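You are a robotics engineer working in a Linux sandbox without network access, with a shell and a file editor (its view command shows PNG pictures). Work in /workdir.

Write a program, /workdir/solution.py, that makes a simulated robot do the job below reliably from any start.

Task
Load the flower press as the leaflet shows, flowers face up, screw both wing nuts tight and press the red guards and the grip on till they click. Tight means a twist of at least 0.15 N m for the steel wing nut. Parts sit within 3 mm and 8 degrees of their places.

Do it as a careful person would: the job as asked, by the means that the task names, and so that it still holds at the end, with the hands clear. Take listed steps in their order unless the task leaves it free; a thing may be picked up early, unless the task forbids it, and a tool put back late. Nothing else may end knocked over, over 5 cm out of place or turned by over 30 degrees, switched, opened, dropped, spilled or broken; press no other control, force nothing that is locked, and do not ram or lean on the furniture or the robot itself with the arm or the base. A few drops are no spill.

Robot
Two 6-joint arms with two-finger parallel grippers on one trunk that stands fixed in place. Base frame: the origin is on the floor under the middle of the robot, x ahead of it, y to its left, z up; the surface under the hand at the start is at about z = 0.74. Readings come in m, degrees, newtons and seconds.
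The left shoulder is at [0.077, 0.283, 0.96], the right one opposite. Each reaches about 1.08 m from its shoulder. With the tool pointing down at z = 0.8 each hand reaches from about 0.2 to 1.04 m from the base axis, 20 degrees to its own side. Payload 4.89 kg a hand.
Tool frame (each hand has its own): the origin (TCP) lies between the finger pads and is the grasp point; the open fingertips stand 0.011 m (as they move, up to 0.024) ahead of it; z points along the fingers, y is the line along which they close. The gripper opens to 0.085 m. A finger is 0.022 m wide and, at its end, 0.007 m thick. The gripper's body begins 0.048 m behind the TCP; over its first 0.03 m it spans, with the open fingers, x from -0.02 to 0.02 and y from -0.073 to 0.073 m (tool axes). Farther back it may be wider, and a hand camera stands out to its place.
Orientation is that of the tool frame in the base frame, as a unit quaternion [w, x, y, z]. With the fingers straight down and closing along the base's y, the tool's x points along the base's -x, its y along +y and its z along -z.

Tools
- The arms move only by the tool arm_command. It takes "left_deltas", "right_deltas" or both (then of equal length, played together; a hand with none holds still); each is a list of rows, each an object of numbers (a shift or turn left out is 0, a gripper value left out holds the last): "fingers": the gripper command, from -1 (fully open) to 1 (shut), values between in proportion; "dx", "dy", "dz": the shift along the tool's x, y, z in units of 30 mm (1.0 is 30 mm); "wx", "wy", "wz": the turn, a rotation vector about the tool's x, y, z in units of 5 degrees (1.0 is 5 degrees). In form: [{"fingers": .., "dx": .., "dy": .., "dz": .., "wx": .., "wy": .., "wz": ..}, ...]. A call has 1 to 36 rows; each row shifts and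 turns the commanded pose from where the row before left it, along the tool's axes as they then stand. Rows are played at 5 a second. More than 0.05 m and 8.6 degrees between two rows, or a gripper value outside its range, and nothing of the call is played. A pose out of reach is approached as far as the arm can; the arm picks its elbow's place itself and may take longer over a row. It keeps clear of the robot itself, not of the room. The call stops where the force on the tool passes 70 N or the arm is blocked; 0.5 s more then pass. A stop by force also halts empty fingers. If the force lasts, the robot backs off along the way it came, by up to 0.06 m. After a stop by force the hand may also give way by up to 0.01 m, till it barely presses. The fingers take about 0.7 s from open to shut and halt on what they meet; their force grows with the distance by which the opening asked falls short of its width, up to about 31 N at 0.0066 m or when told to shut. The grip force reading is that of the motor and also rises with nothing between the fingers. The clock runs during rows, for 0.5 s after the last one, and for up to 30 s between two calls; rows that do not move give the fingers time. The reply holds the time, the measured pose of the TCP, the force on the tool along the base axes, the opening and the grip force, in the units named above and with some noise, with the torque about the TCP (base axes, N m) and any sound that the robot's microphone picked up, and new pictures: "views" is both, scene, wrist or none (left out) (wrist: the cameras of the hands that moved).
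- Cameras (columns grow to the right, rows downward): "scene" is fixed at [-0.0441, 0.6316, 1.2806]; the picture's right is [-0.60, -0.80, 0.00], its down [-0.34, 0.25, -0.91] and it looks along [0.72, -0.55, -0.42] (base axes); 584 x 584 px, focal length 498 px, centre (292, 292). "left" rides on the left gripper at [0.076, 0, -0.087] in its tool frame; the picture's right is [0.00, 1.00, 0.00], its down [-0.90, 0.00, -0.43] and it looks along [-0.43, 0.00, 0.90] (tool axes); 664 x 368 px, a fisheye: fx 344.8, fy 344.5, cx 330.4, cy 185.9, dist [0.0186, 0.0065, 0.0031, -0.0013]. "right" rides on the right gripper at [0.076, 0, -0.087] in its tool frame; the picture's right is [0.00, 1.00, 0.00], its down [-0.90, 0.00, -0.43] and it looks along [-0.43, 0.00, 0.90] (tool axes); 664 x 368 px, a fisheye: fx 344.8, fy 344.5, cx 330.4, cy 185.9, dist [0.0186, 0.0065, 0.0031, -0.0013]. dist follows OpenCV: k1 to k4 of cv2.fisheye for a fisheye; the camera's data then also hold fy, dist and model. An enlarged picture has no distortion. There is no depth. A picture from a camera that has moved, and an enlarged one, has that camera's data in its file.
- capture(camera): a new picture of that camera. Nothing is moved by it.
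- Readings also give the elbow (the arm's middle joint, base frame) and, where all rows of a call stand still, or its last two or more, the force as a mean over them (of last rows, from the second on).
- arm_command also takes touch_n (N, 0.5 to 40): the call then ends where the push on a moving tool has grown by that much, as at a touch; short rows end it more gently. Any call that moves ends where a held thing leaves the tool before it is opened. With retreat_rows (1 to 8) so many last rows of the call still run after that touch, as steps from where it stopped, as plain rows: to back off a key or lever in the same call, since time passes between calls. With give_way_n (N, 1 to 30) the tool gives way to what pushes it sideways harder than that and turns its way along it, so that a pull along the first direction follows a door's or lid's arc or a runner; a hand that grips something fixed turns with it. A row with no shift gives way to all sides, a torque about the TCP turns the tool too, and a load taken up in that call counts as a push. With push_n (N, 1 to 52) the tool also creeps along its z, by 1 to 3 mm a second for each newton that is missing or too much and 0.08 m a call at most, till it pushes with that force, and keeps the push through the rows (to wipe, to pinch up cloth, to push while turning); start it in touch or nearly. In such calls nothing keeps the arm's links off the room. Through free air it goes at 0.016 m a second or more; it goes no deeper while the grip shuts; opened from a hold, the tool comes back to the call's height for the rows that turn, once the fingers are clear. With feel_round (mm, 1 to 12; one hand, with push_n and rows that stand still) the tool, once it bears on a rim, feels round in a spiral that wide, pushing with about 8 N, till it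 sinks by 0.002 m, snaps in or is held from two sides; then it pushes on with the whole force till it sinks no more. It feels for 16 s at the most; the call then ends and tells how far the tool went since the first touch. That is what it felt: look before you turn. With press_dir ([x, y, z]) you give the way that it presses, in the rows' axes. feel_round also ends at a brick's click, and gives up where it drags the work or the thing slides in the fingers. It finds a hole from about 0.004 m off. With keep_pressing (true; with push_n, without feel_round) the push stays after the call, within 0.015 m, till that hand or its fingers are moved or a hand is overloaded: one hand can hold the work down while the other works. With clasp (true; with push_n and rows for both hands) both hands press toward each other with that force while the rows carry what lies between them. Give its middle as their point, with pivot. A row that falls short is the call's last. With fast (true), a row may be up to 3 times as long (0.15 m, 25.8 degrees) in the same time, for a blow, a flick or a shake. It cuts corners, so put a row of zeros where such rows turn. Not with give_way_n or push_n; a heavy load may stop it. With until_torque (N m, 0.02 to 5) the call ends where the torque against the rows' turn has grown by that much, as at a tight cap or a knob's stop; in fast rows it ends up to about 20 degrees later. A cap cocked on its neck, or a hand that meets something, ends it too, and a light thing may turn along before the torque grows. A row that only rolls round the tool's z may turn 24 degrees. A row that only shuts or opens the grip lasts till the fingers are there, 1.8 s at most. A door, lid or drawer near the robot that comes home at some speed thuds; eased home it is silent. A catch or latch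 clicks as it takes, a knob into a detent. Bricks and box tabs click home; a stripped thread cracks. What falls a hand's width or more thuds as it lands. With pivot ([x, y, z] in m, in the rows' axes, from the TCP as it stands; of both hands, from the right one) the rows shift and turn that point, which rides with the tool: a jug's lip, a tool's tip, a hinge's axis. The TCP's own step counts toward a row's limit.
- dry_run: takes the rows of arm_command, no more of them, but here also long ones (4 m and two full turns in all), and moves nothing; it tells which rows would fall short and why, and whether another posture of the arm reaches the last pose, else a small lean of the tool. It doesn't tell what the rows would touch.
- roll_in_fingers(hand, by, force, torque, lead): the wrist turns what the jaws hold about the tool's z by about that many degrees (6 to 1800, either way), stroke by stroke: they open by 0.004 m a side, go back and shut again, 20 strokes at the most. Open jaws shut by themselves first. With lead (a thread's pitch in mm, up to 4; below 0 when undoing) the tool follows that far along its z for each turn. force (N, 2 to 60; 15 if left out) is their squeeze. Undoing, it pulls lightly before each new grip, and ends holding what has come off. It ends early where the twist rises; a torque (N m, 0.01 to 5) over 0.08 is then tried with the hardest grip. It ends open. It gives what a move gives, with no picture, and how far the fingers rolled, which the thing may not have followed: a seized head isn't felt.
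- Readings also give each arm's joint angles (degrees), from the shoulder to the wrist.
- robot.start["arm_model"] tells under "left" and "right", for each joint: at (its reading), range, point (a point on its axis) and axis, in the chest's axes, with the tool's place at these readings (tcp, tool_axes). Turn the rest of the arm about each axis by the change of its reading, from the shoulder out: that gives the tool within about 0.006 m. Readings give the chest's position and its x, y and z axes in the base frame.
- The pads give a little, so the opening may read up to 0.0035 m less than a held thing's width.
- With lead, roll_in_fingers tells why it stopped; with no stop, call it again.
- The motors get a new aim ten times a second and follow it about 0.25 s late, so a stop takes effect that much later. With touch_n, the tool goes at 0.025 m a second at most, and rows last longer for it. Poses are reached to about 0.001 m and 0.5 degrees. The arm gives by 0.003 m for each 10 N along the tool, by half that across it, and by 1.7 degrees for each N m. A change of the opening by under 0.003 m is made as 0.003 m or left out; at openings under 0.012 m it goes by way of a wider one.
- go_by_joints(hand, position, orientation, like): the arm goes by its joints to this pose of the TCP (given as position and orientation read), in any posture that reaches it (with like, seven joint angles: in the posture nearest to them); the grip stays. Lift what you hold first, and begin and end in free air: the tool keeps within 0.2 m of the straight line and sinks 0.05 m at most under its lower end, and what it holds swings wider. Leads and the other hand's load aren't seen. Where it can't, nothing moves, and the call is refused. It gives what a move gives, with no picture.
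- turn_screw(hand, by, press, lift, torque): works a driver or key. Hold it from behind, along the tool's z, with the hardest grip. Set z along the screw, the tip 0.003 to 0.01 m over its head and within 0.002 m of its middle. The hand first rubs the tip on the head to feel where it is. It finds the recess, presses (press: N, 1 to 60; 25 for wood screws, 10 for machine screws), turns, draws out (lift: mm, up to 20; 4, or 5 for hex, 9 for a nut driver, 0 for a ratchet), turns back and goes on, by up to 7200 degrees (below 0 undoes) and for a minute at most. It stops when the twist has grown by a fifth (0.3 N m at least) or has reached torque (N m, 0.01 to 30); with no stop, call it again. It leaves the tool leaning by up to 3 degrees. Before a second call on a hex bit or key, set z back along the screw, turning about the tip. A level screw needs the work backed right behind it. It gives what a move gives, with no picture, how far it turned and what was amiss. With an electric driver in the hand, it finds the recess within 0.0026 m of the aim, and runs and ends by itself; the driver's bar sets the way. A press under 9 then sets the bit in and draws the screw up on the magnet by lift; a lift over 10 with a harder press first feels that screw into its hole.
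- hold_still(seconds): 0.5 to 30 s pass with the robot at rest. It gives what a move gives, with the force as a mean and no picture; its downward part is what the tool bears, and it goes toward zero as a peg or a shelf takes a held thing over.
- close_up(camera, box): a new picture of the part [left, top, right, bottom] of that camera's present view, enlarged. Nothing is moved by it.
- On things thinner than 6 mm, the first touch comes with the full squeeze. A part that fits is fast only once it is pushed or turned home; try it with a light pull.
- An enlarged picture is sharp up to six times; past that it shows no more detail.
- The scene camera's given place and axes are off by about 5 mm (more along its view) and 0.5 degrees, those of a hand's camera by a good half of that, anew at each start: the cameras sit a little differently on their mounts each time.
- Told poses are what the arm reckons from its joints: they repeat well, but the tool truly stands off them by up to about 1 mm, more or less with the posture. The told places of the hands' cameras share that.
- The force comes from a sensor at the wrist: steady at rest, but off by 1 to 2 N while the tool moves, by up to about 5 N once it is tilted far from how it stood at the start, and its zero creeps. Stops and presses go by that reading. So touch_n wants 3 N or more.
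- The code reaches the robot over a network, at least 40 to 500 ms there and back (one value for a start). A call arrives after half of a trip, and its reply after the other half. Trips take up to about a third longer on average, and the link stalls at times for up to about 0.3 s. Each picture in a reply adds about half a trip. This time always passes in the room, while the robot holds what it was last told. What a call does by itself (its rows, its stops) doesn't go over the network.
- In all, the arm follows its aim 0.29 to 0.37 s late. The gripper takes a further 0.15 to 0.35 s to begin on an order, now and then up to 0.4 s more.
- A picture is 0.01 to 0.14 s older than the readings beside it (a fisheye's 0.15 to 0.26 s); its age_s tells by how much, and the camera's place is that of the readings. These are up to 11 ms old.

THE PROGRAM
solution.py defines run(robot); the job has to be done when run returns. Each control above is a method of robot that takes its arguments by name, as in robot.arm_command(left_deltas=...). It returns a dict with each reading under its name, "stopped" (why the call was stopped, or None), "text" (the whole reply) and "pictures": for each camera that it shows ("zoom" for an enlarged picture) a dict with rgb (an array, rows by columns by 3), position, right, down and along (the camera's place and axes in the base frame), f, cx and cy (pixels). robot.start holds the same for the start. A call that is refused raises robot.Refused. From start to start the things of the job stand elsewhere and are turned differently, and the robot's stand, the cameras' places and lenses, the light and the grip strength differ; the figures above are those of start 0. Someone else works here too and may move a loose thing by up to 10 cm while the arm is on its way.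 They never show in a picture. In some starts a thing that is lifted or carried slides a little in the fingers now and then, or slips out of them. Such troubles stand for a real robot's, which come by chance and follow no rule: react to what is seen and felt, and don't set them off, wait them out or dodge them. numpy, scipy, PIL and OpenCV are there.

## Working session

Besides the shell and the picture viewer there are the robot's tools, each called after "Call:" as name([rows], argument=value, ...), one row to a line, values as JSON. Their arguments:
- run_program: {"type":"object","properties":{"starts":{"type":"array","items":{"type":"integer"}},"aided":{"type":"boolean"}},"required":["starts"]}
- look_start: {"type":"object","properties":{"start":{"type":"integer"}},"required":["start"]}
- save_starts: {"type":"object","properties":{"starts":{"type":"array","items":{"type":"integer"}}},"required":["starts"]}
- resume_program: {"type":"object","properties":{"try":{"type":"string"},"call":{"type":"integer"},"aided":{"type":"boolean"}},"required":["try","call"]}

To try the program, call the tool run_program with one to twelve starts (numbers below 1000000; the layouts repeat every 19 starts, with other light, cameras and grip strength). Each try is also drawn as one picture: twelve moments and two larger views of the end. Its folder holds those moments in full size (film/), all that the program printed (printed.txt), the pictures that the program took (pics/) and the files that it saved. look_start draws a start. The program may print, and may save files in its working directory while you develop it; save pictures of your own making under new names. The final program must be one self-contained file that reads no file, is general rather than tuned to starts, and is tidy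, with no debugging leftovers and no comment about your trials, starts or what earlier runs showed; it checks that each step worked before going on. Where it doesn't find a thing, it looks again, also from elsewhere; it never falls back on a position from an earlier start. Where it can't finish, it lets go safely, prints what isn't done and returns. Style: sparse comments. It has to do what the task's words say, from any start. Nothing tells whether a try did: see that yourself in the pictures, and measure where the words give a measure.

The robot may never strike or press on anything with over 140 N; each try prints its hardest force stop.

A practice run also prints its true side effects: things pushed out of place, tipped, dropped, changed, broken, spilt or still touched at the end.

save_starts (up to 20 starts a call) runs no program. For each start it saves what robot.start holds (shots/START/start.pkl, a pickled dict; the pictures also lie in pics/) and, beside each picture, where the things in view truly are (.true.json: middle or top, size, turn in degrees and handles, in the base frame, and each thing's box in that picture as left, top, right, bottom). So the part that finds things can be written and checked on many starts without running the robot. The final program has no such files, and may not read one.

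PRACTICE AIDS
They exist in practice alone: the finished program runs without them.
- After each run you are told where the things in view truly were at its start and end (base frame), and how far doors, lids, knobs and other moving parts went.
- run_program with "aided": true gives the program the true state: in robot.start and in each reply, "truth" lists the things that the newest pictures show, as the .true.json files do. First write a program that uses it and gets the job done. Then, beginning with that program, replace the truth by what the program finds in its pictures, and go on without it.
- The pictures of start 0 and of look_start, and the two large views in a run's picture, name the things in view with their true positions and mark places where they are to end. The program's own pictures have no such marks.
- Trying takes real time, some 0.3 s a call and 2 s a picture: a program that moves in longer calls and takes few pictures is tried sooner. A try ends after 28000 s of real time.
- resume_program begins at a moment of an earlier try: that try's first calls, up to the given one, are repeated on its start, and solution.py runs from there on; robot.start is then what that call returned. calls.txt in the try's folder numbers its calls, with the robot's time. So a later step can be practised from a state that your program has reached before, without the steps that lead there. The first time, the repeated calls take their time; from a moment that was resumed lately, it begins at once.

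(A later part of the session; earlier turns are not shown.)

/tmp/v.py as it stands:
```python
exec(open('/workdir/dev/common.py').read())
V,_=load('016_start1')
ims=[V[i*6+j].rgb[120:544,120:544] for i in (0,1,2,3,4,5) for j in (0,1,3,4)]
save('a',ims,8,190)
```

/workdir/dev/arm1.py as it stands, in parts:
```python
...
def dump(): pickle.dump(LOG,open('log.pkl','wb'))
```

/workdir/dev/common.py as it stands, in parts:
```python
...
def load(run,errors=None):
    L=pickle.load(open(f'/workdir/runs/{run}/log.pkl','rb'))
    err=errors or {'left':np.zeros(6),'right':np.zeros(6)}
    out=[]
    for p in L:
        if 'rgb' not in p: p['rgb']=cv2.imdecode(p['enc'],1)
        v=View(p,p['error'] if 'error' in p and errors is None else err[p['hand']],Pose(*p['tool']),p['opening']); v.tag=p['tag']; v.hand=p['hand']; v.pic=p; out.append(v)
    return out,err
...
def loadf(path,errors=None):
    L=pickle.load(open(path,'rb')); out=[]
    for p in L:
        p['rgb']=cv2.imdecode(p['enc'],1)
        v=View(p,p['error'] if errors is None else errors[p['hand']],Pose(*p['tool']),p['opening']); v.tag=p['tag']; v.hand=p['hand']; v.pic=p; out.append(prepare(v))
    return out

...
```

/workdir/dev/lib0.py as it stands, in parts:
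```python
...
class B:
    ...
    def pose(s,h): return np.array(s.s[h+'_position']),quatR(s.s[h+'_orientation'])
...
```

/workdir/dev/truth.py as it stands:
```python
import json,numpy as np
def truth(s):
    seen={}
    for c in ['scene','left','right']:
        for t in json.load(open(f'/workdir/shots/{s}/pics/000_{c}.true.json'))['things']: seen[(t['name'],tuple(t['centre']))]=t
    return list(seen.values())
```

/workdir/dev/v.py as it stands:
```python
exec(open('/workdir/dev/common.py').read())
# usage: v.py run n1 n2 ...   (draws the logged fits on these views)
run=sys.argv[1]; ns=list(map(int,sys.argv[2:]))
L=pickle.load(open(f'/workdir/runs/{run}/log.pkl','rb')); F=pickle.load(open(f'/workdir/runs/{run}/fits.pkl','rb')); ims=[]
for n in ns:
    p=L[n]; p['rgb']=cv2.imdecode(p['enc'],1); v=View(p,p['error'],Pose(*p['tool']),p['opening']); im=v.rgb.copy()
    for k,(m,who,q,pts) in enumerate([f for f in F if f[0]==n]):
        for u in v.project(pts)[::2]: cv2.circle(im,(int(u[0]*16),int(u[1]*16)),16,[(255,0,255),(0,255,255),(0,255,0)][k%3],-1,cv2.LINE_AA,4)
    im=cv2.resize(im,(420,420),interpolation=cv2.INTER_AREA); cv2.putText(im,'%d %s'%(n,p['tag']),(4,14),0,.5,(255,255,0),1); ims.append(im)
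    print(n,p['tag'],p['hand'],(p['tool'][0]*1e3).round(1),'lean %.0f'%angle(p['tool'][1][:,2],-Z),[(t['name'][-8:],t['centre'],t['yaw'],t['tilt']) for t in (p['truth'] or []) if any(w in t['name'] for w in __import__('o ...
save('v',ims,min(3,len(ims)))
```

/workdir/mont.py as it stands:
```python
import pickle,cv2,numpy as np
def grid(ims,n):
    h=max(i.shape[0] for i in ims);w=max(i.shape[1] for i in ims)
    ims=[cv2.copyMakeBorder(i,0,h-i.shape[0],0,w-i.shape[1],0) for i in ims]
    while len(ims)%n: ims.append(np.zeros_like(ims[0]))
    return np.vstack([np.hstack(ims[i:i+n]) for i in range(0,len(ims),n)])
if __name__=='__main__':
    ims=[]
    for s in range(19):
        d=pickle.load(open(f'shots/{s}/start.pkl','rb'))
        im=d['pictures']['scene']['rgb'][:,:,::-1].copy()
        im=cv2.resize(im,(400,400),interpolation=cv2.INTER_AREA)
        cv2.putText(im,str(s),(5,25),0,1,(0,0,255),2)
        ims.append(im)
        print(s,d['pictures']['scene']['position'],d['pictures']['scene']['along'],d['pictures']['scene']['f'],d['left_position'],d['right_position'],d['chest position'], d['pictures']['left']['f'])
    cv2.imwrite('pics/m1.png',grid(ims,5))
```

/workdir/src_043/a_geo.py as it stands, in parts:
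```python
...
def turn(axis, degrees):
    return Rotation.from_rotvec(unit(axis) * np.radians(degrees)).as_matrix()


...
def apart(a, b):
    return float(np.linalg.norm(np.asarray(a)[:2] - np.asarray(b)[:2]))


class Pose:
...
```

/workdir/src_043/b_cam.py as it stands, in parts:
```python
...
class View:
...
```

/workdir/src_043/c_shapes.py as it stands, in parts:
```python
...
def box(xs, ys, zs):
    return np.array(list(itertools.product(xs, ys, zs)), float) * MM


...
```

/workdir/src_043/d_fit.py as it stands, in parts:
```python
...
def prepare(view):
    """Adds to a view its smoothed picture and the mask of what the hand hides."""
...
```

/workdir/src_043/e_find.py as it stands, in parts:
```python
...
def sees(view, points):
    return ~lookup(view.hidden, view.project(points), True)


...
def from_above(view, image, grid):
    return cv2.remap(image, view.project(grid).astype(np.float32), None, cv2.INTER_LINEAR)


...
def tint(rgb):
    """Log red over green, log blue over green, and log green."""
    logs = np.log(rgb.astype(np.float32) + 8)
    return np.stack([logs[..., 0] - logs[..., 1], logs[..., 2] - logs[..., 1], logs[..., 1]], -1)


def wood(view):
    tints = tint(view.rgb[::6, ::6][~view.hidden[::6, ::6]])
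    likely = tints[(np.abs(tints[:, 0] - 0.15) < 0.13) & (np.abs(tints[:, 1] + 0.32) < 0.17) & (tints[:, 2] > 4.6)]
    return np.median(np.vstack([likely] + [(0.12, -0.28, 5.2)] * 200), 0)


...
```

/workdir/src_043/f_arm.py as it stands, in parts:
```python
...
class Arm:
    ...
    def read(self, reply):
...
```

Call:
run_program(starts=[0,2,3,4,5,6,7,8,9,10,13,17], aided=true)

```text
start 0: the program ran to its end; ended at 1493 s after 545 calls; force stops 0; side effects: none; picture: runs/043_start0/film.png
truly, at the start (base frame, m): flower press base middle [0.792, 0.044, 0.79], turned -125.0 degrees; corrugated divider middle [0.743, 0.188, 0.752], turned 4.0 degrees; flower blotter middle [0.744, -0.309, 0.752], turned -2.0 degrees; corrugated divider middle [0.727, 0.267, 0.752], turned -2.0 degrees; flower blotter middle [0.73, -0.165, 0.752], turned -3.0 degrees; corrugated divider middle [0.809, 0.341, 0.749], turned 4.0 degrees; flower blotter middle [0.747, -0.246, 0.752], turned 0.0 degrees; corrugated divider middle [0.729, 0.41, 0.752], turned -2.0 degrees; flower blotter middle [0.75, -0.398, 0.752], turned 7.0 degrees; corrugated divider middle [0.725, 0.485, 0.752], turned -9.0 degrees; flower press top middle [0.749, -0.084, 0.756], turned 1.0 degrees; thick washer middle [0.59, 0.356, 0.749], turned -89.0 degrees; thick washer middle [0.595, 0.468, 0.75], turned -93.0 degrees; steel wing nut middle [0.61, 0.204, 0.747], turned -54.0 degrees; steel wing nut middle [0.634, 0.083, 0.747], turned 71.0 degrees; stud guard middle [0.595, 0.273, 0.748], turned 56.0 degrees
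truly, at the end (base frame, m): flower press base middle [0.792, 0.044, 0.79], turned -125.0 degrees; corrugated divider middle [0.792, 0.044, 0.758], turned 55.0 degrees; flower blotter middle [0.744, -0.309, 0.752], turned -2.0 degrees; corrugated divider middle [0.791, 0.044, 0.762], turned 55.0 degrees; flower blotter middle [0.73, -0.165, 0.752], turned -3.0 degrees; corrugated divider middle [0.809, 0.341, 0.749], turned 4.0 degrees; flower blotter middle [0.747, -0.246, 0.752], turned 0.0 degrees; corrugated divider middle [0.792, 0.045, 0.766], turned 54.0 degrees; flower blotter middle [0.75, -0.398, 0.752], turned 7.0 degrees; corrugated divider middle [0.793, 0.043, 0.77], turned 55.0 degrees; flower press top middle [0.749, -0.084, 0.756], turned 1.0 degrees; thick washer middle [0.59, 0.356, 0.749], turned -89.0 degrees; thick washer middle [0.595, 0.468, 0.75], turned -93.0 degrees; steel wing nut middle [0.61, 0.204, 0.747], turned -54.0 degrees; steel wing nut middle [0.634, 0.083, 0.747], turned 71.0 degrees; stud guard middle [0.595, 0.273, 0.748], turned 56.0 degrees
Stopped: no divider can be found. Not done: divider, pink, divider, yellow, divider, blue, divider, purple, divider, top, washer, washer, nut, nut, guard, guard, grip.
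END t=1492 calls=545 pics=240 real=2377 left=17 snaps=0

start 2: the simulator could not run this start; take another

start 3: the simulator could not run this start; take another

start 4: the simulator could not run this start; take another

start 5: the simulator could not run this start; take another

start 6: the program ran to its end; ended at 1925 s after 742 calls; force stops 0; side effects: none; picture: runs/043_start6/film.png
truly, at the start (base frame, m): flower press base middle [0.764, 0.006, 0.79], turned 76.0 degrees; corrugated divider middle [0.922, 0.114, 0.742], turned -8.0 degrees; flower blotter middle [0.842, -0.316, 0.752], turned -1.0 degrees; corrugated divider middle [0.83, 0.257, 0.752], turned -10.0 degrees; flower blotter middle [0.84, -0.164, 0.752], turned -6.0 degrees; corrugated divider middle [0.847, 0.343, 0.752], turned -3.0 degrees; flower blotter middle [0.836, -0.244, 0.752], turned 1.0 degrees; corrugated divider middle [0.854, 0.412, 0.752], turned -3.0 degrees; flower blotter middle [0.81, -0.421, 0.749], turned 2.0 degrees; corrugated divider middle [0.839, 0.529, 0.749], turned -20.0 degrees; flower press top middle [0.999, -0.023, 0.746], turned 130.0 degrees; thick washer middle [0.721, 0.307, 0.742], turned -81.0 degrees; thick washer middle [0.695, 0.45, 0.75], turned -90.0 degrees; steel wing nut middle [0.701, -0.275, 0.747], turned 64.0 degrees; steel wing nut middle [0.687, -0.179, 0.747], turned 96.0 degrees; stud guard middle [0.68, 0.106, 0.748], turned 23.0 degrees
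truly, at the end (base frame, m): flower press base middle [0.763, 0.011, 0.79], turned 68.0 degrees; corrugated divider middle [0.763, 0.01, 0.766], turned -112.0 degrees; flower blotter middle [0.763, 0.011, 0.762], turned 68.0 degrees; corrugated divider middle [0.763, 0.01, 0.758], turned -112.0 degrees; flower blotter middle [0.764, 0.011, 0.77], turned 68.0 degrees; corrugated divider middle [0.763, 0.011, 0.774], turned 68.0 degrees; flower blotter middle [0.763, 0.011, 0.778], turned 67.0 degrees; corrugated divider middle [0.763, 0.011, 0.782], turned 68.0 degrees; flower blotter middle [0.764, 0.011, 0.786], turned 68.0 degrees; corrugated divider middle [0.764, 0.011, 0.79], turned -112.0 degrees; flower press top middle [0.763, 0.012, 0.798], turned 69.0 degrees; thick washer middle [0.741, -0.046, 0.806], turned -120.0 degrees; thick washer middle [0.786, 0.067, 0.806], turned -127.0 degrees; steel wing nut middle [0.786, 0.067, 0.817], turned -121.0 degrees; steel wing nut middle [0.74, -0.046, 0.818], turned -68.0 degrees; stud guard middle [0.786, 0.067, 0.84], turned 16.0 degrees
Trying again: the purple is not where it was.
END t=1925 calls=742 pics=188 real=3659 left=0 snaps=3

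start 7: the program did not end by itself; ended at 135 s after 58 calls; force stops 0; side effects: none; picture: runs/043_start7/film.png
truly, at the start (base frame, m): flower press base middle [0.862, 0.042, 0.79], turned 3.0 degrees; corrugated divider middle [0.89, 0.15, 0.748], turned 21.0 degrees; flower blotter middle [0.83, -0.31, 0.752], turned -3.0 degrees; corrugated divider middle [0.827, 0.258, 0.752], turned -7.0 degrees; flower blotter middle [0.84, -0.163, 0.752], turned 2.0 degrees; corrugated divider middle [0.846, 0.343, 0.752], turned 0.0 degrees; flower blotter middle [0.83, -0.236, 0.752], turned 1.0 degrees; corrugated divider middle [0.805, 0.411, 0.752], turned -3.0 degrees; flower blotter middle [0.885, -0.427, 0.748], turned -9.0 degrees; corrugated divider middle [0.828, 0.524, 0.749], turned 24.0 degrees; flower press top middle [0.825, -0.05, 0.754], turned 10.0 degrees; thick washer middle [0.704, 0.312, 0.742], turned -85.0 degrees; thick washer middle [0.659, 0.488, 0.742], turned -87.0 degrees; steel wing nut middle [0.702, -0.375, 0.747], turned -119.0 degrees; steel wing nut middle [0.716, -0.22, 0.747], turned -148.0 degrees; stud guard middle [0.746, 0.11, 0.748], turned -54.0 degrees
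truly, at the end (base frame, m): flower press base middle [0.862, 0.042, 0.79], turned 3.0 degrees; corrugated divider middle [0.89, 0.15, 0.748], turned 21.0 degrees; flower blotter middle [0.83, -0.31, 0.752], turned -3.0 degrees; corrugated divider middle [0.827, 0.258, 0.752], turned -7.0 degrees; flower blotter middle [0.84, -0.163, 0.752], turned 2.0 degrees; corrugated divider middle [0.846, 0.343, 0.752], turned 0.0 degrees; flower blotter middle [0.83, -0.236, 0.752], turned 1.0 degrees; corrugated divider middle [0.805, 0.411, 0.752], turned -3.0 degrees; flower blotter middle [0.885, -0.427, 0.748], turned -9.0 degrees; corrugated divider middle [0.828, 0.524, 0.749], turned 24.0 degrees; flower press top middle [0.825, -0.05, 0.754], turned 10.0 degrees; thick washer middle [0.704, 0.312, 0.742], turned -85.0 degrees; thick washer middle [0.659, 0.488, 0.742], turned -87.0 degrees; steel wing nut middle [0.702, -0.375, 0.747], turned -119.0 degrees; steel wing nut middle [0.716, -0.22, 0.747], turned -148.0 degrees; stud guard middle [0.746, 0.11, 0.748], turned -54.0 degrees

start 8: the program ran to its end; ended at 2094 s after 776 calls; force stops 0; side effects: none; picture: runs/043_start8/film.png
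truly, at the start (base frame, m): flower press base middle [0.733, 0.004, 0.79], turned -38.0 degrees; corrugated divider middle [0.742, 0.123, 0.752], turned 2.0 degrees; flower blotter middle [0.755, -0.357, 0.752], turned -4.0 degrees; corrugated divider middle [0.717, 0.218, 0.752], turned 4.0 degrees; flower blotter middle [0.73, -0.21, 0.752], turned 1.0 degrees; corrugated divider middle [0.72, 0.291, 0.752], turned 2.0 degrees; flower blotter middle [0.73, -0.277, 0.752], turned 0.0 degrees; corrugated divider middle [0.718, 0.358, 0.752], turned 2.0 degrees; flower blotter middle [0.824, -0.474, 0.742], turned 19.0 degrees; corrugated divider middle [0.733, 0.454, 0.752], turned 9.0 degrees; flower press top middle [0.717, -0.158, 0.756], turned -3.0 degrees; thick washer middle [0.602, 0.29, 0.742], turned -112.0 degrees; thick washer middle [0.56, 0.393, 0.742], turned -96.0 degrees; steel wing nut middle [0.615, -0.069, 0.747], turned -127.0 degrees; steel wing nut middle [0.579, -0.121, 0.747], turned -15.0 degrees; stud guard middle [0.59, 0.113, 0.748], turned 88.0 degrees
truly, at the end (base frame, m): flower press base middle [0.739, 0.009, 0.79], turned -50.0 degrees; corrugated divider middle [0.739, 0.008, 0.758], turned -50.0 degrees; flower blotter middle [0.739, 0.009, 0.762], turned -50.0 degrees; corrugated divider middle [0.739, 0.009, 0.766], turned -49.0 degrees; flower blotter middle [0.739, 0.009, 0.77], turned -50.0 degrees; corrugated divider middle [0.739, 0.009, 0.774], turned -50.0 degrees; flower blotter middle [0.739, 0.008, 0.778], turned -50.0 degrees; corrugated divider middle [0.739, 0.009, 0.782], turned -49.0 degrees; flower blotter middle [0.739, 0.009, 0.786], turned -49.0 degrees; corrugated divider middle [0.739, 0.009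, 0.79], turned -49.0 degrees; flower press top middle [0.739, 0.009, 0.798], turned -49.0 degrees; thick washer middle [0.778, -0.037, 0.806], turned 122.0 degrees; thick washer middle [0.7, 0.055, 0.806], turned -125.0 degrees; steel wing nut middle [0.778, -0.038, 0.817], turned 99.0 degrees; steel wing nut middle [0.699, 0.055, 0.817], turned -131.0 degrees; stud guard middle [0.778, -0.038, 0.84], turned 68.0 degrees
Trying again: something is in the way of the fingers at the washer.
END t=2094 calls=776 pics=191 real=3935 left=0 snaps=3

start 9: the program ran to its end; ended at 1688 s after 605 calls; force stops 0; side effects: none; picture: runs/043_start9/film.png
truly, at the start (base frame, m): flower press base middle [0.825, 0.106, 0.79], turned -66.0 degrees; corrugated divider middle [0.78, 0.238, 0.752], turned 2.0 degrees; flower blotter middle [0.784, -0.26, 0.752], turned 2.0 degrees; corrugated divider middle [0.777, 0.305, 0.752], turned 3.0 degrees; flower blotter middle [0.768, -0.109, 0.752], turned 2.0 degrees; corrugated divider middle [0.78, 0.386, 0.752], turned 0.0 degrees; flower blotter middle [0.861, -0.183, 0.749], turned 9.0 degrees; corrugated divider middle [0.782, 0.465, 0.752], turned 3.0 degrees; flower blotter middle [0.858, -0.354, 0.749], turned 27.0 degrees; corrugated divider middle [0.788, 0.554, 0.752], turned 2.0 degrees; flower press top middle [0.808, -0.039, 0.756], turned -179.0 degrees; thick washer middle [0.649, 0.374, 0.742], turned -117.0 degrees; thick washer middle [0.649, 0.526, 0.75], turned -93.0 degrees; steel wing nut middle [0.639, 0.168, 0.747], turned 3.0 degrees; steel wing nut middle [0.691, 0.038, 0.747], turned -64.0 degrees; stud guard middle [0.62, 0.222, 0.748], turned -15.0 degrees
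truly, at the end (base frame, m): flower press base middle [0.795, 0.096, 0.79], turned -81.0 degrees; corrugated divider middle [0.795, 0.097, 0.766], turned -81.0 degrees; flower blotter middle [0.795, 0.096, 0.762], turned 100.0 degrees; corrugated divider middle [0.795, 0.097, 0.773], turned -81.0 degrees; flower blotter middle [0.794, 0.097, 0.77], turned 100.0 degrees; corrugated divider middle [0.796, 0.097, 0.758], turned -81.0 degrees; flower blotter middle [0.795, 0.097, 0.777], turned 100.0 degrees; corrugated divider middle [0.756, 0.089, 0.758], turned -81.0 degrees; flower blotter middle [0.795, 0.096, 0.785], turned 100.0 degrees; corrugated divider middle [0.795, 0.097, 0.781], turned -80.0 degrees; flower press top middle [0.883, -0.174, 0.746], turned -90.0 degrees; thick washer middle [0.649, 0.374, 0.742], turned -117.0 degrees; thick washer middle [0.649, 0.526, 0.75], turned -93.0 degrees; steel wing nut middle [0.639, 0.168, 0.747], turned 3.0 degrees; steel wing nut middle [0.652, 0.034, 0.747], turned -65.0 degrees; stud guard middle [0.62, 0.222, 0.748], turned -15.0 degrees
Trying again: the divider slipped out.
Trying again: the divider slipped out.
Trying again: there is no way to move the divider.
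Trying again: there is no way to move the divider.
Trying again: there is no way to move the divider.
Trying again: there is no way to move the divider.
Trying again: there is no way to move the divider.
Trying again: there is no way to move the divider.
Trying again: there is no way to move the divider.
Trying again: there is no way to move the divider.
Trying again: there is no way to move the divider.
Stopped: it failed too often. Not done: divider, top, washer, washer, nut, nut, guard, guard, grip.
END t=1688 calls=605 pics=234 real=2533 left=9 snaps=0

start 10: the simulator could not run this start; take another

start 13: the program ran to its end; ended at 2055 s after 797 calls; force stops 0; side effects: none; picture: runs/043_start13/film.png
truly, at the start (base frame, m): flower press base middle [0.821, 0.037, 0.79], turned -174.0 degrees; corrugated divider middle [0.745, 0.128, 0.752], turned -3.0 degrees; flower blotter middle [0.73, -0.36, 0.752], turned -3.0 degrees; corrugated divider middle [0.71, 0.206, 0.752], turned -3.0 degrees; flower blotter middle [0.73, -0.212, 0.752], turned -1.0 degrees; corrugated divider middle [0.743, 0.282, 0.752], turned -8.0 degrees; flower blotter middle [0.739, -0.286, 0.752], turned -2.0 degrees; corrugated divider middle [0.727, 0.363, 0.752], turned 0.0 degrees; flower blotter middle [0.738, -0.455, 0.752], turned 8.0 degrees; corrugated divider middle [0.761, 0.444, 0.752], turned -16.0 degrees; flower press top middle [0.772, -0.102, 0.755], turned -39.0 degrees; thick washer middle [0.571, 0.223, 0.742], turned -70.0 degrees; thick washer middle [0.597, 0.442, 0.747], turned -88.0 degrees; steel wing nut middle [0.675, 0.041, 0.747], turned 26.0 degrees; steel wing nut middle [0.594, -0.243, 0.747],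 turned 56.0 degrees; stud guard middle [0.634, 0.125, 0.748], turned 70.0 degrees
truly, at the end (base frame, m): flower press base middle [0.795, 0.036, 0.79], turned 175.0 degrees; corrugated divider middle [0.796, 0.036, 0.782], turned -5.0 degrees; flower blotter middle [0.796, 0.037, 0.762], turned -5.0 degrees; corrugated divider middle [0.796, 0.037, 0.766], turned -5.0 degrees; flower blotter middle [0.796, 0.037, 0.77], turned -5.0 degrees; corrugated divider middle [0.795, 0.037, 0.758], turned -5.0 degrees; flower blotter middle [0.795, 0.036, 0.778], turned -5.0 degrees; corrugated divider middle [0.796, 0.037, 0.774], turned -5.0 degrees; flower blotter middle [0.795, 0.037, 0.786], turned -5.0 degrees; corrugated divider middle [0.795, 0.037, 0.79], turned -5.0 degrees; flower press top middle [0.796, 0.037, 0.798], turned -5.0 degrees; thick washer middle [0.734, 0.041, 0.806], turned -102.0 degrees; thick washer middle [0.856, 0.03, 0.806], turned 158.0 degrees; steel wing nut middle [0.735, 0.042, 0.817], turned 70.0 degrees; steel wing nut middle [0.856, 0.031, 0.817], turned -135.0 degrees; stud guard middle [0.856, 0.031, 0.84], turned 64.0 degrees
Trying again: the divider slipped out.
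Trying again: the divider slipped out.
Trying again: the fingers slip on the nut.
END t=2055 calls=797 pics=203 real=4062 left=0 snaps=3

start 17: the simulator could not run this start; take another
```

```bash
cd /workdir; ls runs | grep 043; free -m; for s in 0 2 3 4 5 7 10 17; do echo "-- $s"; ls runs/043_start$s 2>/dev/null | tr '\n' ' '; tail -3 runs/043_start$s/printed.txt 2>/dev/null | cut -c1-200; tail -2 runs/043_start$s/log.txt 2>/dev/null | cut -c1-160; done; dmesg 2>/dev/null | tail -5; df -h /workdir | tail -1; cat /sys/fs/cgroup/memory.events 2>/dev/null
```

```text
043_start0
043_start10
043_start13
043_start17
043_start2
043_start3
043_start4
043_start5
043_start6
043_start7
043_start8
043_start9
               total        used        free      shared  buff/cache   available
Mem:            3984         272        3789          13          92        3711
Swap:              0           0           0
-- 0
calls.txt film film.png fits.pkl log.pkl log.txt pics printed.txt solution.py Stopped: no divider can be found. Not done: divider, pink, divider, yellow, divider, blue, divider, purple, divider, top, washer, washer, nut, nut, guard, guard, grip.
END t=1492 calls=545 pics=240 real=2377 left=17 snaps=0
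1485.0 #544  > withdraw
1485.0 #544   > recover
-- 2
log.txt pics printed.txt solution.py   80.4 #44   > calibrate right [v14,v15,v16,v17,v18,v19,v20]
 118.1 #58   = cal [-2.53 -1.4   6.84  0.05  0.23 -0.25]
-- 3
log.txt pics printed.txt solution.py   62.3 #31   = cal [-1.26  0.62 -0.68  0.1   0.12  0.18]
  88.1 #46   > calibrate right [v15,v16,v17,v18,v19,v20,v21]
-- 4
log.txt pics printed.txt solution.py   88.5 #44   > calibrate right [v14,v15,v16,v17,v18,v19,v20]
 128.8 #58   = cal [-0.99  0.64  4.09 -0.31  0.15 -0.04]
-- 5
log.txt pics printed.txt solution.py   85.1 #44   > calibrate right [v14,v15,v16,v17,v18,v19,v20]
 119.0 #58   = cal [-0.2  -0.79  0.3   0.07 -0.43  0.23]
-- 7
calls.txt film film.png log.txt pics printed.txt solution.py   67.0 #29   = cal [ 1.91 -3.   -8.88 -0.02 -0.11 -0.23]
  96.7 #44   > calibrate right [v14,v15,v16,v17,v18,v19,v20]
-- 10
log.txt pics printed.txt solution.py   81.9 #44   > calibrate right [v14,v15,v16,v17,v18,v19,v20]
 115.3 #58   = cal [-0.21  1.21 -0.48 -0.24  0.12 -0.07]
-- 17
log.txt pics printed.txt solution.py   57.1 #29   = cal [-0.26  2.63 -1.49  0.06 -0.03 -0.01]
  82.6 #44   > calibrate right [v14,v15,v16,v17,v18,v19,v20]
/dev/vda        252G  3.4G   78G   5% /
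```

```bash
cd /workdir; grep -v "~ " runs/043_start0/log.txt | cut -c1-170 | head -60
```

```text
   0.0 #0  > look_around
  26.8 #15   > calibrate left [v0,v1,v2,v3,v4,v5,v6]
  70.1 #31   = cal [-1.13  1.88 -3.31  0.19 -0.09  0.06]
  99.5 #46   > calibrate right [v15,v16,v17,v18,v19,v20,v21]
 141.9 #62   = cal [-2.54  3.05 -0.18 -0.37  0.14 -0.27]
 141.9 #62   > search [14] [] False True
 141.9 #62   = things missing {'divider': 1, 'nut': 1}
 141.9 #62  = things 
      purple(748.6 -398.5 750.3 y6.5 t2.1) q0.93 
      pink(742.4 -309.6 750.6 y-1.7 t2.5) q0.91 
      yellow(729.3 -165.9 749.6 y-2.8 t0.2) q0.90 
      top(747.7 -84.0 748.8 y0.5 t0.6) q0.90 
      blue(745.9 -247.1 750.1 y0.5 t2.6) q0.89 
      divider(729.0 409.6 749.9 y-2.3 t0.4) q0.83 
      divider(725.2 484.7 750.7 y171.2 t4.7) q0.81 
      divider(742.5 188.4 749.9 y4.0 t2.8) q0.77 
      divider(726.8 266.7 749.8 y-2.4 t0.2) q0.75 
      washer(595.5 467.4 748.1 y0.7 t13.9) q0.77 
      washer(591.1 357.0 747.3 y-0.2 t39.3) q0.73 
      nut(617.1 208.6 747.6 y-55.1 t86.4) q0.71 
      guard(642.3 356.1 740.4 y0.1 t3.0) q0.68 
      guard(594.0 273.0 740.3 y0.1 t2.1) q0.68 
      grip(544.9 187.4 745.4 y144.8 t67.6) q0.55 
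      base(792.0 43.5 740.3 y54.6 t0.6) q0.75 missing {'divider': 1, 'nut': 1}
 141.9 #62  > load divider@0,16
 165.3 #67   = inspect True divider(742.0 187.9 749.9 y4.0 t0.0) q0.78
 165.3 #67   > take divider(742.0 187.9 749.9 y4.0 t0.0) q0.78 Move[left c1.2 d7.0 drop7 to(791.9 43.6 756.3 y54.6 t0.6)]
 179.4 #72   = took divider(-9.9 0.0 17.4 y179.8 t179.7) q0.78 tool (732.3 187.0 767.1 y4 t0.2) w 0.0451
 179.4 #72   > put_on divider@0,16 Move[left c1.2 d7.0 drop7 to(791.9 43.6 756.3 y54.6 t0.6)]
 199.5 #81    = release divider(791.8 44.0 762.6 y54.9 t0.3) q0.78 rel (0.4 -0.2 22.7 y0.2 t0.3) tool (786.0 35.8 780.8 y55 t0.2)
 199.5 #81  = load False
 199.5 #81  > load divider@0,16
 210.5 #86    = press (791.7 43.8 739.4 y54.7 t0.0)
 210.5 #86   = see_part None
 210.5 #86   > look_for_lost
 235.3 #94    > search [v37,v38,v39,v40] [14,50,95]
 255.5 #98     = inspect False divider(807.7 341.1 746.8 y3.8 t5.1) q0.77
 266.5 #102     = inspect False divider(791.8 43.9 757.2 y54.7 t3.8) q0.74
 276.7 #106     = inspect False divider(787.2 294.1 787.2 y2.4 t23.3) q0.29
 290.9 #110     = inspect True nut(625.1 86.3 747.3 y70.3 t89.5) q0.73
 290.9 #110    = things missing {'divider': 2}
 304.4 #114   = inspect True divider(726.5 266.5 749.4 y-2.5 t0.2) q0.81
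 304.4 #114   > take divider(726.5 266.5 749.4 y-2.5 t0.2) q0.81 Move[left c1.5 d7.0 drop7 to(791.7 43.8 755.4 y54.7 t0.0)]
 315.9 #118    . l {'touch_n': 4} [697.2 268.8 769.8] F [0.0, -0.5, 1.1] M [0.08, 0.03, 0.03] w 0.0553 stopped in row 14 (left hand): the force on the tool changed by as 
 318.3 #119   = took divider(-29.7 -0.0 21.9 y179.8 t179.9) q0.81 tool (696.6 268.2 771.4 y-3 t0.1) w 0.0451
 318.3 #119   > put_on divider@0,16 Move[left c1.5 d7.0 drop7 to(791.7 43.8 755.4 y54.7 t0.0)]
 343.3 #131    = release divider(791.1 43.6 759.8 y54.6 t0.3) q0.81 rel (-0.5 -0.1 19.8 y-0.2 t0.3) tool (773.7 19.1 781.4 y55 t0.3)
 343.3 #131  = load False
 343.3 #131  > load divider@0,16
 354.2 #136    = press (791.5 44.0 739.3 y54.8 t0.0)
 354.2 #136   = see_part None
 354.2 #136   > look_for_lost
 378.9 #144    > search [v56,v57,v58,v59] [14,50,95]
 398.3 #148     = inspect False divider(807.9 340.8 746.9 y3.7 t5.2) q0.77
 409.8 #152     = inspect False divider(790.9 43.9 759.4 y54.6 t0.6) q0.73
 409.8 #152    = things missing {'divider': 3}
 469.2 #181    > search [14] [14]
 493.3 #185     = inspect False divider(790.3 43.3 759.3 y54.6 t0.4) q0.78
 493.3 #185    = things missing {'divider': 3}
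 511.2 #190   = inspect True divider(728.6 409.5 749.8 y-2.3 t0.6) q0.81
```

```bash
cd /workdir
cat > dev/t18.py <<'E'
exec(open('/workdir/dev/common.py').read())
import os
cv2.setNumThreads(1); np.set_printoptions(precision=2,suppress=True,linewidth=200)
O=pickle.load(open('data/all.pkl','rb')); R=[]
def stats(v,pose):
    pts=box(range(-46,47,2),range(-20,21,2),(4,)); m=sees(v,pose(pts))
    if m.mean()<.8: return None
    t=tint(from_above(v,v.rgb,pose(pts[m])[None])[0]); t=t[t[:,2]>=np.percentile(t[:,2],50)]
    return np.r_[np.median(t,0),wood(v)]
for s in range(19):
    out,err=O[s]; V=loadf(f'data/{s}.pkl',err)
    for o in out:
        if o['kind']=='sheet' and o['q']>.65 and o['name']!='blank':
            for v in V:
                r=stats(v,Pose(o['p'],o['R']))
                if r is not None: R.append((f'd{s}',v.hand,o['name'],r))
    del V
for run in ['043_start%d'%s for s in (0,6,8,9,13)]+['039_start11','039_start14']:
    L=pickle.load(open(f'runs/{run}/log.pkl','rb'))
    for p in L:
        if p['tag'] not in('views_of','survey') or not p['truth']: continue
        p['rgb']=cv2.imdecode(p['enc'],1); v=prepare(View(p,p['error'],Pose(*p['tool']),p['opening']))
        T=[t for t in p['truth'] if 'divider' in t['name'] or 'blotter' in t['name'] or 'top' in t['name']]
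        for t in T:
            if 'divider' not in t['name'] or any(apart(u['centre'],t['centre'])<.03 and u['centre'][2]>t['centre'][2] for u in T): continue
            r=stats(v,Pose(np.array(t['centre'])-Z*.002,turn(Z,t['yaw'])))
            if r is not None: R.append((run[4:],p['hand'],'divider',r))
        del p['rgb']
pickle.dump(R,open('data/tints.pkl','wb'))
import collections
G=collections.defaultdict(list)
for a,h,n,r in R: G[a,n].append(r)
for a in dict.fromkeys(r[0] for r in R):
    o=[]
    for n in('divider','yellow'):
        if G[a,n]:
            r=np.array(G[a,n]); d=r[:,:3]-r[:,3:]
            o+=[n[:3],len(r),'rel',*['%.2f..%.2f'%tuple(np.percentile(d[:,k],(2,98))) for k in range(3)]]
    print(a,*o,'wood',np.median(np.array(G[a,'divider'])[:,3:],0))
for n in('pink','blue','purple'):
    r=np.array([x[3] for x in R if x[2]==n]); d=r[:,:3]-r[:,3:]; print(n,np.percentile(d,(1,50,99),axis=0).T.ravel())
E
OMP_NUM_THREADS=1 python3 dev/t18.py
```

```text
d0 div 38 rel 0.14..0.30 -0.34..-0.21 -0.81..-0.22 yel 7 rel -0.11..-0.06 -0.14..0.07 0.15..0.22 wood [ 0.14 -0.31  5.2 ]
d1 div 52 rel -0.03..0.23 -0.39..0.03 -0.53..0.07 yel 9 rel -0.11..-0.05 -0.15..0.11 0.14..0.23 wood [ 0.12 -0.31  5.19]
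d2 div 34 rel 0.12..0.24 -0.33..-0.20 -0.51..-0.18 yel 6 rel -0.11..-0.08 -0.05..0.11 0.15..0.24 wood [ 0.08 -0.28  5.2 ]
d3 div 38 rel 0.14..0.28 -0.32..-0.23 -0.66..-0.23 yel 5 rel -0.14..-0.07 -0.10..0.02 0.16..0.25 wood [ 0.15 -0.34  5.14]
d4 div 39 rel 0.12..0.21 -0.35..-0.22 -0.45..-0.19 yel 11 rel -0.10..-0.06 -0.04..0.13 0.12..0.26 wood [ 0.12 -0.27  5.25]
d5 div 41 rel 0.15..0.23 -0.36..-0.22 -0.50..-0.24 yel 12 rel -0.20..-0.06 -0.16..0.08 0.14..0.33 wood [ 0.12 -0.31  5.2 ]
d6 div 36 rel 0.13..0.21 -0.33..-0.24 -0.41..-0.22 yel 6 rel -0.09..-0.05 -0.12..0.09 0.12..0.19 wood [ 0.09 -0.28  5.31]
d7 div 29 rel 0.12..0.18 -0.29..-0.20 -0.51..-0.20 yel 6 rel -0.10..-0.07 -0.06..0.09 0.10..0.23 wood [ 0.11 -0.28  5.23]
d8 div 38 rel 0.09..0.22 -0.31..-0.19 -0.44..-0.11 yel 11 rel -0.09..-0.06 -0.05..0.13 0.14..0.20 wood [ 0.12 -0.28  5.21]
d9 div 43 rel 0.12..0.21 -0.34..-0.20 -0.51..-0.18 yel 5 rel -0.09..-0.06 -0.06..0.05 0.15..0.19 wood [ 0.14 -0.3   5.23]
d10 div 26 rel 0.09..0.21 -0.25..-0.17 -0.59..-0.22 yel 6 rel -0.15..-0.06 -0.16..-0.03 0.07..0.29 wood [ 0.14 -0.28  5.13]
d11 div 41 rel 0.14..0.22 -0.38..-0.25 -0.45..-0.21 yel 10 rel -0.10..-0.06 -0.09..0.12 0.10..0.20 wood [ 0.11 -0.3   5.28]
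d12 div 41 rel 0.11..0.20 -0.29..-0.20 -0.48..-0.19 yel 12 rel -0.10..-0.06 -0.01..0.11 0.12..0.23 wood [ 0.08 -0.28  5.15]
d13 div 39 rel 0.10..0.21 -0.36..-0.19 -0.36..-0.14 yel 11 rel -0.12..-0.07 -0.08..0.11 0.14..0.23 wood [ 0.13 -0.32  5.23]
d14 div 37 rel 0.14..0.24 -0.33..-0.23 -0.58..-0.22 yel 10 rel -0.16..-0.10 -0.08..0.08 0.15..0.31 wood [ 0.12 -0.3   5.14]
d15 div 43 rel 0.06..0.17 -0.27..-0.14 -0.32..-0.05 yel 12 rel -0.08..-0.05 0.04..0.12 0.13..0.22 wood [ 0.1  -0.28  5.16]
d16 div 41 rel 0.08..0.20 -0.28..-0.16 -0.46..-0.11 yel 11 rel -0.15..-0.07 -0.02..0.11 0.14..0.30 wood [ 0.14 -0.28  5.13]
d17 div 38 rel 0.11..0.21 -0.29..-0.18 -0.44..-0.14 yel 9 rel -0.08..-0.04 -0.07..0.10 0.07..0.20 wood [ 0.1  -0.29  5.43]
d18 div 42 rel 0.13..0.26 -0.33..-0.22 -0.62..-0.23 yel 5 rel -0.14..-0.08 -0.07..0.05 0.18..0.28 wood [ 0.14 -0.35  5.18]
start0 div 178 rel 0.16..0.30 -0.39..-0.21 -0.72..-0.30 wood [ 0.13 -0.37  5.14]
start6 div 51 rel 0.13..0.19 -0.28..-0.20 -0.38..-0.19 wood [ 0.11 -0.26  5.31]
start8 div 46 rel 0.08..0.17 -0.29..-0.16 -0.41..-0.09 wood [ 0.12 -0.27  5.3 ]
start9 div 140 rel 0.05..0.21 -0.30..-0.02 -0.50..-0.15 wood [ 0.11 -0.3   5.21]
start13 div 68 rel 0.12..0.20 -0.31..-0.21 -0.47..-0.18 wood [ 0.12 -0.31  5.2 ]
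start11 div 52 rel 0.15..0.23 -0.32..-0.23 -0.52..-0.24 wood [ 0.11 -0.31  5.09]
start14 div 45 rel 0.02..0.16 -0.26..-0.13 -0.31..-0.02 wood [ 0.06 -0.28  5.36]
pink [-0.09 -0.02  0.09  0.24  0.33  0.43 -0.12  0.09  0.28]
blue [-0.43 -0.23 -0.16  0.28  0.39  0.57 -0.22  0.07  0.19]
purple [-0.08 -0.01  0.05  0.37  0.49  0.65 -0.53 -0.09  0.08]
```

```bash
cd /workdir; grep -n "slipped\|! load\|> take\|= release\|clear_round\|nearer_press" runs/043_start9/log.txt | cut -c1-175 | head -48
```

```text
30: 157.8 #63   = nearer_press Move[left c2.9 d7.0 drop0 to(795.4 97.2 740.0 y99.5 t0.0)]
31: 157.8 #63   > take base(825.4 107.2 739.6 y114.5 t0.0) q0.86 Move[left c2.9 d7.0 drop0 to(795.4 97.2 740.0 y99.5 t0.0)]
37: 185.1 #73    = release base(794.8 97.3 751.4 y99.4 t0.3) q0.86 rel (3.7 32.0 11.8 y-15.1 t0.3) tool (791.4 122.2 777.0 y-81 t20.1)
43: 210.2 #82   > take divider(780.6 386.6 749.6 y0.1 t0.6) q0.79 Move[left c1.0 d7.0 drop7 to(795.3 97.2 755.9 y-80.6 t0.0)]
50: 246.3 #96    = release divider(795.9 97.8 762.3 y-80.6 t0.3) q0.79 rel (0.4 -0.7 22.6 y179.9 t0.3) tool (797.7 87.7 779.9 y-81 t0.3)
61: 272.3 #106   > take pink(785.1 -259.5 750.8 y1.7 t0.1) q0.86 Move[right c1.9 d7.0 drop7 to(795.2 97.1 759.6 y99.4 t0.0)]
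68: 307.8 #120    = release pink(795.2 97.8 765.2 y99.7 t0.3) q0.86 rel (0.1 0.3 25.4 y0.2 t0.3) tool (796.8 87.7 784.3 y100 t0.9)
79: 339.2 #129   > take divider(780.5 238.7 749.9 y2.1 t0.1) q0.82 Move[left c1.7 d3.2 drop3 to(795.5 97.3 763.7 y-80.6 t0.0)]
86: 373.4 #143    = release divider(795.1 97.2 765.6 y-80.5 t0.3) q0.82 rel (-0.0 0.3 25.8 y179.9 t0.3) tool (790.3 126.8 787.6 y-81 t0.4)
97: 401.5 #154   > take yellow(769.4 -108.3 750.5 y1.8 t0.3) q0.84 Move[left c1.9 d7.0 drop7 to(795.6 97.3 767.6 y99.4 t0.0)]
105: 442.0 #168    = release yellow(794.7 97.8 772.6 y99.7 t0.2) q0.84 rel (0.2 0.4 32.8 y-0.0 t0.2) tool (796.6 86.1 791.9 y100 t2.7)
116: 469.1 #177   > take divider(777.2 305.7 749.2 y2.7 t0.1) q0.85 Move[left c1.4 d7.0 drop7 to(795.5 97.2 771.7 y-80.6 t0.0)]
124: 504.7 #191    = release divider(795.8 97.3 773.7 y-80.5 t0.1) q0.85 rel (-0.1 -0.3 33.9 y180.0 t0.1) tool (791.2 126.6 795.7 y-81 t0.1)
135: 531.5 #201   > take blue(861.3 -182.2 747.6 y9.3 t5.2) q0.91 Move[right c1.6 d7.0 drop6 to(795.4 97.4 775.7 y99.4 t0.0)]
142: 565.5 #215    = release blue(795.9 98.5 781.9 y99.6 t0.2) q0.91 rel (0.4 -0.4 41.9 y0.1 t0.2) tool (794.7 105.9 801.1 y100 t10.3)
153: 594.5 #224   > take divider(782.6 466.4 749.3 y2.6 t0.2) q0.83 Move[left c1.0 d7.0 drop7 to(795.6 97.3 779.3 y-80.5 t0.0)]
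158: 612.2 #230   ! put_on Trouble('the divider slipped out')
159: 612.2 #230  ! load Trouble('the divider slipped out')
173: 681.5 #252   > take divider(753.0 274.6 749.4 y140.1 t0.1) q0.82 Move[left c1.1 d7.0 drop7 to(795.5 97.3 779.5 y99.4 t0.0)]
179: 699.0 #258   ! put_on Trouble('the divider slipped out')
180: 699.0 #258  ! load Trouble('the divider slipped out')
194: 834.0 #307   > take divider(788.5 554.1 750.5 y2.4 t0.9) q0.79 Move[left c1.1 d7.0 drop7 to(795.4 97.3 779.6 y-80.6 t0.0)]
201: 869.8 #322    = release divider(794.8 98.4 786.7 y-80.2 t0.3) q0.79 rel (1.2 -0.1 46.9 y-179.9 t0.3) tool (797.0 88.1 804.4 y-80 t1.2)
212: 896.2 #332   > take purple(859.5 -353.3 747.6 y26.9 t4.8) q0.91 Move[right c1.7 d7.0 drop6 to(795.3 97.5 783.6 y99.3 t0.0)]
219: 931.1 #346    = release purple(795.8 97.5 788.5 y99.7 t0.3) q0.91 rel (-0.5 -0.2 48.5 y0.2 t0.3) tool (794.7 103.5 808.5 y100 t10.2)
241:1301.0 #480   > clear_round divider(758.9 90.3 756.4 y99.5 t43.8) q0.78
244:1312.7 #484    > take grip(695.2 124.1 748.8 y86.0 t77.2) q0.48 Move[left c1.6 d7.0 drop0 to(667.2 197.9 748.7 y146.0 t77.2)]
250:1336.6 #493     = release grip(667.3 198.3 747.2 y146.1 t77.1) q0.48 rel (120.6 109.7 7.2 y46.7 t77.1) tool (685.2 219.4 772.3 y59 t13.1)
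257:1347.6 #498   > clear_round divider(758.8 90.6 756.7 y99.5 t44.0) q0.81
260:1360.2 #502    > take top(808.8 -38.1 749.3 y0.7 t1.2) q0.81 Move[right c3.0 d6.0 drop1 to(883.8 -173.0 740.0 y90.0 t0.0)]
266:1393.7 #513     = release top(884.4 -172.4 740.9 y90.2 t0.2) q0.81 rel (-280.5 -44.0 0.8 y-9.2 t0.2) tool (883.7 -143.4 762.3 y90 t1.0)
273:1410.2 #518   > clear_round divider(759.2 90.5 756.2 y99.5 t43.5) q0.81
276:1421.9 #522    > take nut(700.4 42.1 747.3 y-63.3 t90.5) q0.72 Move[right c1.2 d6.0 drop1 to(662.4 38.1 747.2 y-63.3 t90.5)]
283:1454.8 #534     = release nut(661.7 37.9 747.7 y-63.2 t90.6) q0.72 rel (-36.8 141.4 7.7 y-162.5 t90.6) tool (650.1 30.8 764.7 y26 t4.8)
290:1471.0 #539   > clear_round divider(758.9 90.4 756.2 y99.4 t43.6) q0.80
291:1471.0 #539   ! clear_round Trouble('there is no way to move the divider')
292:1471.0 #539  ! load Trouble('there is no way to move the divider')
298:1482.9 #543   > clear_round divider(758.6 90.6 756.9 y99.4 t44.0) q0.81
299:1482.9 #543   ! clear_round Trouble('there is no way to move the divider')
300:1482.9 #543  ! load Trouble('there is no way to move the divider')
306:1494.8 #547   > clear_round divider(757.8 90.4 757.1 y99.6 t45.3) q0.73
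307:1494.8 #547   ! clear_round Trouble('there is no way to move the divider')
308:1494.8 #547  ! load Trouble('there is no way to move the divider')
321:1563.9 #567   > clear_round divider(759.0 90.5 756.3 y99.5 t43.7) q0.82
322:1563.9 #567   ! clear_round Trouble('there is no way to move the divider')
323:1563.9 #567  ! load Trouble('there is no way to move the divider')
329:1575.7 #571   > clear_round divider(758.9 90.4 756.8 y99.4 t44.0) q0.82
330:1575.7 #571   ! clear_round Trouble('there is no way to move the divider')
```

```bash
cd /workdir; sed -n '153,162p;173,200p;222,243p' runs/043_start9/log.txt | cut -c1-200; grep -B3 -A1 "slipped" runs/043_start13/log.txt | grep -v "! load" | cut -c1-200
```

```text
 594.5 #224   > take divider(782.6 466.4 749.3 y2.6 t0.2) q0.83 Move[left c1.0 d7.0 drop7 to(795.6 97.3 779.3 y-80.5 t0.0)]
 601.1 #227    ~ take fit [v78] q0.99 d [ 0.02 -0.22  0.19] rot [ 0.1  0.1 -0. ]
 608.5 #229   = took divider(10.1 0.0 17.6 y-179.8 t179.7) q0.83 tool (792.6 466.6 767.2 y3 t0.3) w 0.0449
 608.5 #229   > put_on divider@0,40 Move[left c1.0 d7.0 drop7 to(795.6 97.3 779.3 y-80.5 t0.0)]
 612.2 #230    . l {} [747.7 196.2 875.2] F [-0.3, 0.8, 0.1] M [-0.11, -0.04, 0.02] w 0.0163 stopped in row 13 (left hand): the held thing left the tool; the commanded pose is now the measured one
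 612.2 #230   ! put_on Trouble('the divider slipped out')
 612.2 #230  ! load Trouble('the divider slipped out')
 612.2 #230  > recover
 614.1 #231  > load divider@0,40
 623.5 #236     ~ fit_press fit [v79,v80] q0.72 d [-0.09  0.07 -0.26] rot [ 0. -0. -0.]
 681.5 #252   > take divider(753.0 274.6 749.4 y140.1 t0.1) q0.82 Move[left c1.1 d7.0 drop7 to(795.5 97.3 779.5 y99.4 t0.0)]
 688.7 #255    ~ take fit [v89] q0.98 d [-0.07 -0.28  0.13] rot [0.1 0.1 0. ]
 693.3 #256    . l {'touch_n': 4} [760.1 266.8 769.8] F [-0.6, 0.0, 1.7] M [0.01, -0.09, 0.02] w 0.0553 stopped in row 15 (left hand): the force on the tool changed by as much as was asked; the comman
 695.6 #257   = took divider(9.9 0.0 21.9 y-0.3 t179.9) q0.82 tool (760.2 267.6 771.4 y-40 t0.2) w 0.0449
 695.6 #257   > put_on divider@0,40 Move[left c1.1 d7.0 drop7 to(795.5 97.3 779.5 y99.4 t0.0)]
 699.0 #258    . l {} [726.3  74.9 884.5] F [-0.8, 0.7, 0.8] M [-0.12, -0.13, 0.02] w 0.0332 heard: thud stopped in row 13 (left hand): the held thing left the tool; the commanded pose is now the meas
 699.0 #258   ! put_on Trouble('the divider slipped out')
 699.0 #258  ! load Trouble('the divider slipped out')
 699.0 #258  > recover
 700.9 #259  > load divider@0,40
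 710.9 #264     ~ fit_press fit [v90,v91] q0.54 d [-0.1  -0.09 -0.18] rot [ 0.  0. -0.]
 710.9 #264    = press (795.4 97.3 739.8 y99.4 t0.0)
 710.9 #264    ~ see_part best_of [v90,v91] q0.72 d [ 1.43  0.86 -5.08] rot [-0.4  2.7  0.3]
 710.9 #264   = see_part None
 710.9 #264   > look_for_lost
 735.4 #272    > search [v92,v93,v94,v95] [14,50,95]
 735.4 #272    = things missing {'divider': 1}
 808.5 #302    > search [14] [14]
 808.5 #302    = things missing {'divider': 1}
 834.0 #307    ~ examine best_of [v110,v111] q0.79 d [ 0.54 -0.86  1.13] rot [3.7 1.4 0.4]
 834.0 #307   = inspect True divider(788.5 554.1 750.5 y2.4 t0.9) q0.79
 834.0 #307   > take divider(788.5 554.1 750.5 y2.4 t0.9) q0.79 Move[left c1.1 d7.0 drop7 to(795.4 97.3 779.6 y-80.6 t0.0)]
 840.9 #310    ~ take fit [v112] q0.99 d [ 0.22  0.22 -0.6 ] rot [ 0.2  0.2 -0.1]
 848.1 #312   = took divider(10.1 0.0 17.1 y179.9 t179.8) q0.79 tool (799.0 554.9 767.0 y2 t0.9) w 0.0449
 848.1 #312   > put_on divider@0,40 Move[left c1.1 d7.0 drop7 to(795.4 97.3 779.6 y-80.6 t0.0)]
 853.3 #314    ~ see_load fit [v113] q0.92 d [-0.29  0.14 -0.54] rot [-0.3 -0.5 -0. ]
 853.3 #314    ~ fit_press fit [v113] q0.84 d [-0.39 -0.1  -0.14] rot [-0.  -0.   0.3]
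 855.8 #316    ~ see_load fit [v114] q0.89 d [ 0.11  0.   -0.08] rot [-0.1 -0.2 -0. ]
 947.9 #351     ~ fit_press fit [v122,v123] q0.53 d [-0.22 -0.67  0.03] rot [-0.  -0.  -0.1]
 947.9 #351    = press (795.3 97.2 740.0 y99.4 t0.0)
 947.9 #351    ~ see_part best_of [v122,v123] q0.81 d [ 0.17 -0.18 -0.49] rot [-0.   0.2  0.4]
 947.9 #351   = see_part purple(-0.2 -0.1 43.7 y0.4 t0.0) q0.81
 947.9 #351  = load True
 947.9 #351  > load divider@0,48
1007.8 #381   > search [14] [14,50]
1007.8 #381   = things missing {'divider': 1}
1088.9 #411   > search [14] [14,50]
1088.9 #411   = things missing {'divider': 1}
1171.7 #441   > search [14] [14,50]
1171.7 #441   = things missing {'divider': 1}
1253.7 #471   > search [14] [14,50]
1289.5 #476     ~ examine best_of [v180,v181] q0.77 d [-1.02 -0.5   1.44] rot [ 0.3 -3.2 -0.1]
1289.5 #476    = inspect True divider(758.8 90.5 756.2 y99.5 t44.1) q0.77
1289.5 #476   = things missing {}
1301.0 #480    ~ examine best_of [v182,v183] q0.78 d [ 0.12 -0.19  0.21] rot [-0.2  0.2  0. ]
1301.0 #480   = inspect True divider(758.9 90.3 756.4 y99.5 t43.8) q0.78
1301.0 #480   = detour None
1301.0 #480   > clear_round divider(758.9 90.3 756.4 y99.5 t43.8) q0.78
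1312.7 #484     ~ examine best_of [v184,v185] q0.48 d [-8.81 -3.97 -1.3 ] rot [ -0.7 -11.9   0.5]
1312.7 #484    = inspect True grip(695.2 124.1 748.8 y86.0 t77.2) q0.48
 350.1 #141    ~ fit_press fit [v53] q0.83 d [ 0.29  0.01 -0.11] rot [-0.   0.  -0.1]
 352.3 #143    ~ see_load fit [v54] q0.84 d [ 0.07  0.08 -0.  ] rot [ 0.1 -0.   0. ]
 360.9 #146    . l {'touch_n': 6} [772.   32.7 791. ] F [0.1, 0.1, 1.5] M [-0.01, 0.11, 0.02] w 0.0341 stopped in row 16 (left hand): the held thing left the tool; the commanded pose is now the measur
 360.9 #146   ! put_on Trouble('the divider slipped out')
 360.9 #146  > recover
--
 676.4 #286   = took divider(-29.9 0.0 17.4 y0.1 t179.6) q0.82 tool (731.4 453.5 767.3 y-16 t0.2) w 0.045
 676.4 #286   > put_on divider@0,48 Move[left c1.4 d7.0 drop7 to(799.8 36.7 787.2 y-173.6 t0.0)]
 678.2 #287    . l {} [734.5 425.8 813.2] F [0.2, -0.5, 0.4] M [0.08, 0.04, -0.01] w 0.0087 stopped in row 4 (left hand): the held thing left the tool; the commanded pose is now the measured one
 678.2 #287   ! put_on Trouble('the divider slipped out')
 678.2 #287  > recover
```

```bash
cd /workdir; OMP_NUM_THREADS=1 python3 dev/v.py 043_start9 90 91 92 94 182 183 | cut -c1-120
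```

```text
90 views_of left [789.  100.3 913. ] lean 6 []
91 views_of left [793.1  90.4 914.1] lean 6 []
92 views_of left [683.1 107.4 984. ] lean 6 []
94 views_of left [746.1 128.2 984.5] lean 6 []
182 views_of left [752.6  93.1 884.9] lean 6 []
183 views_of left [755.4  85.5 885. ] lean 6 []
```

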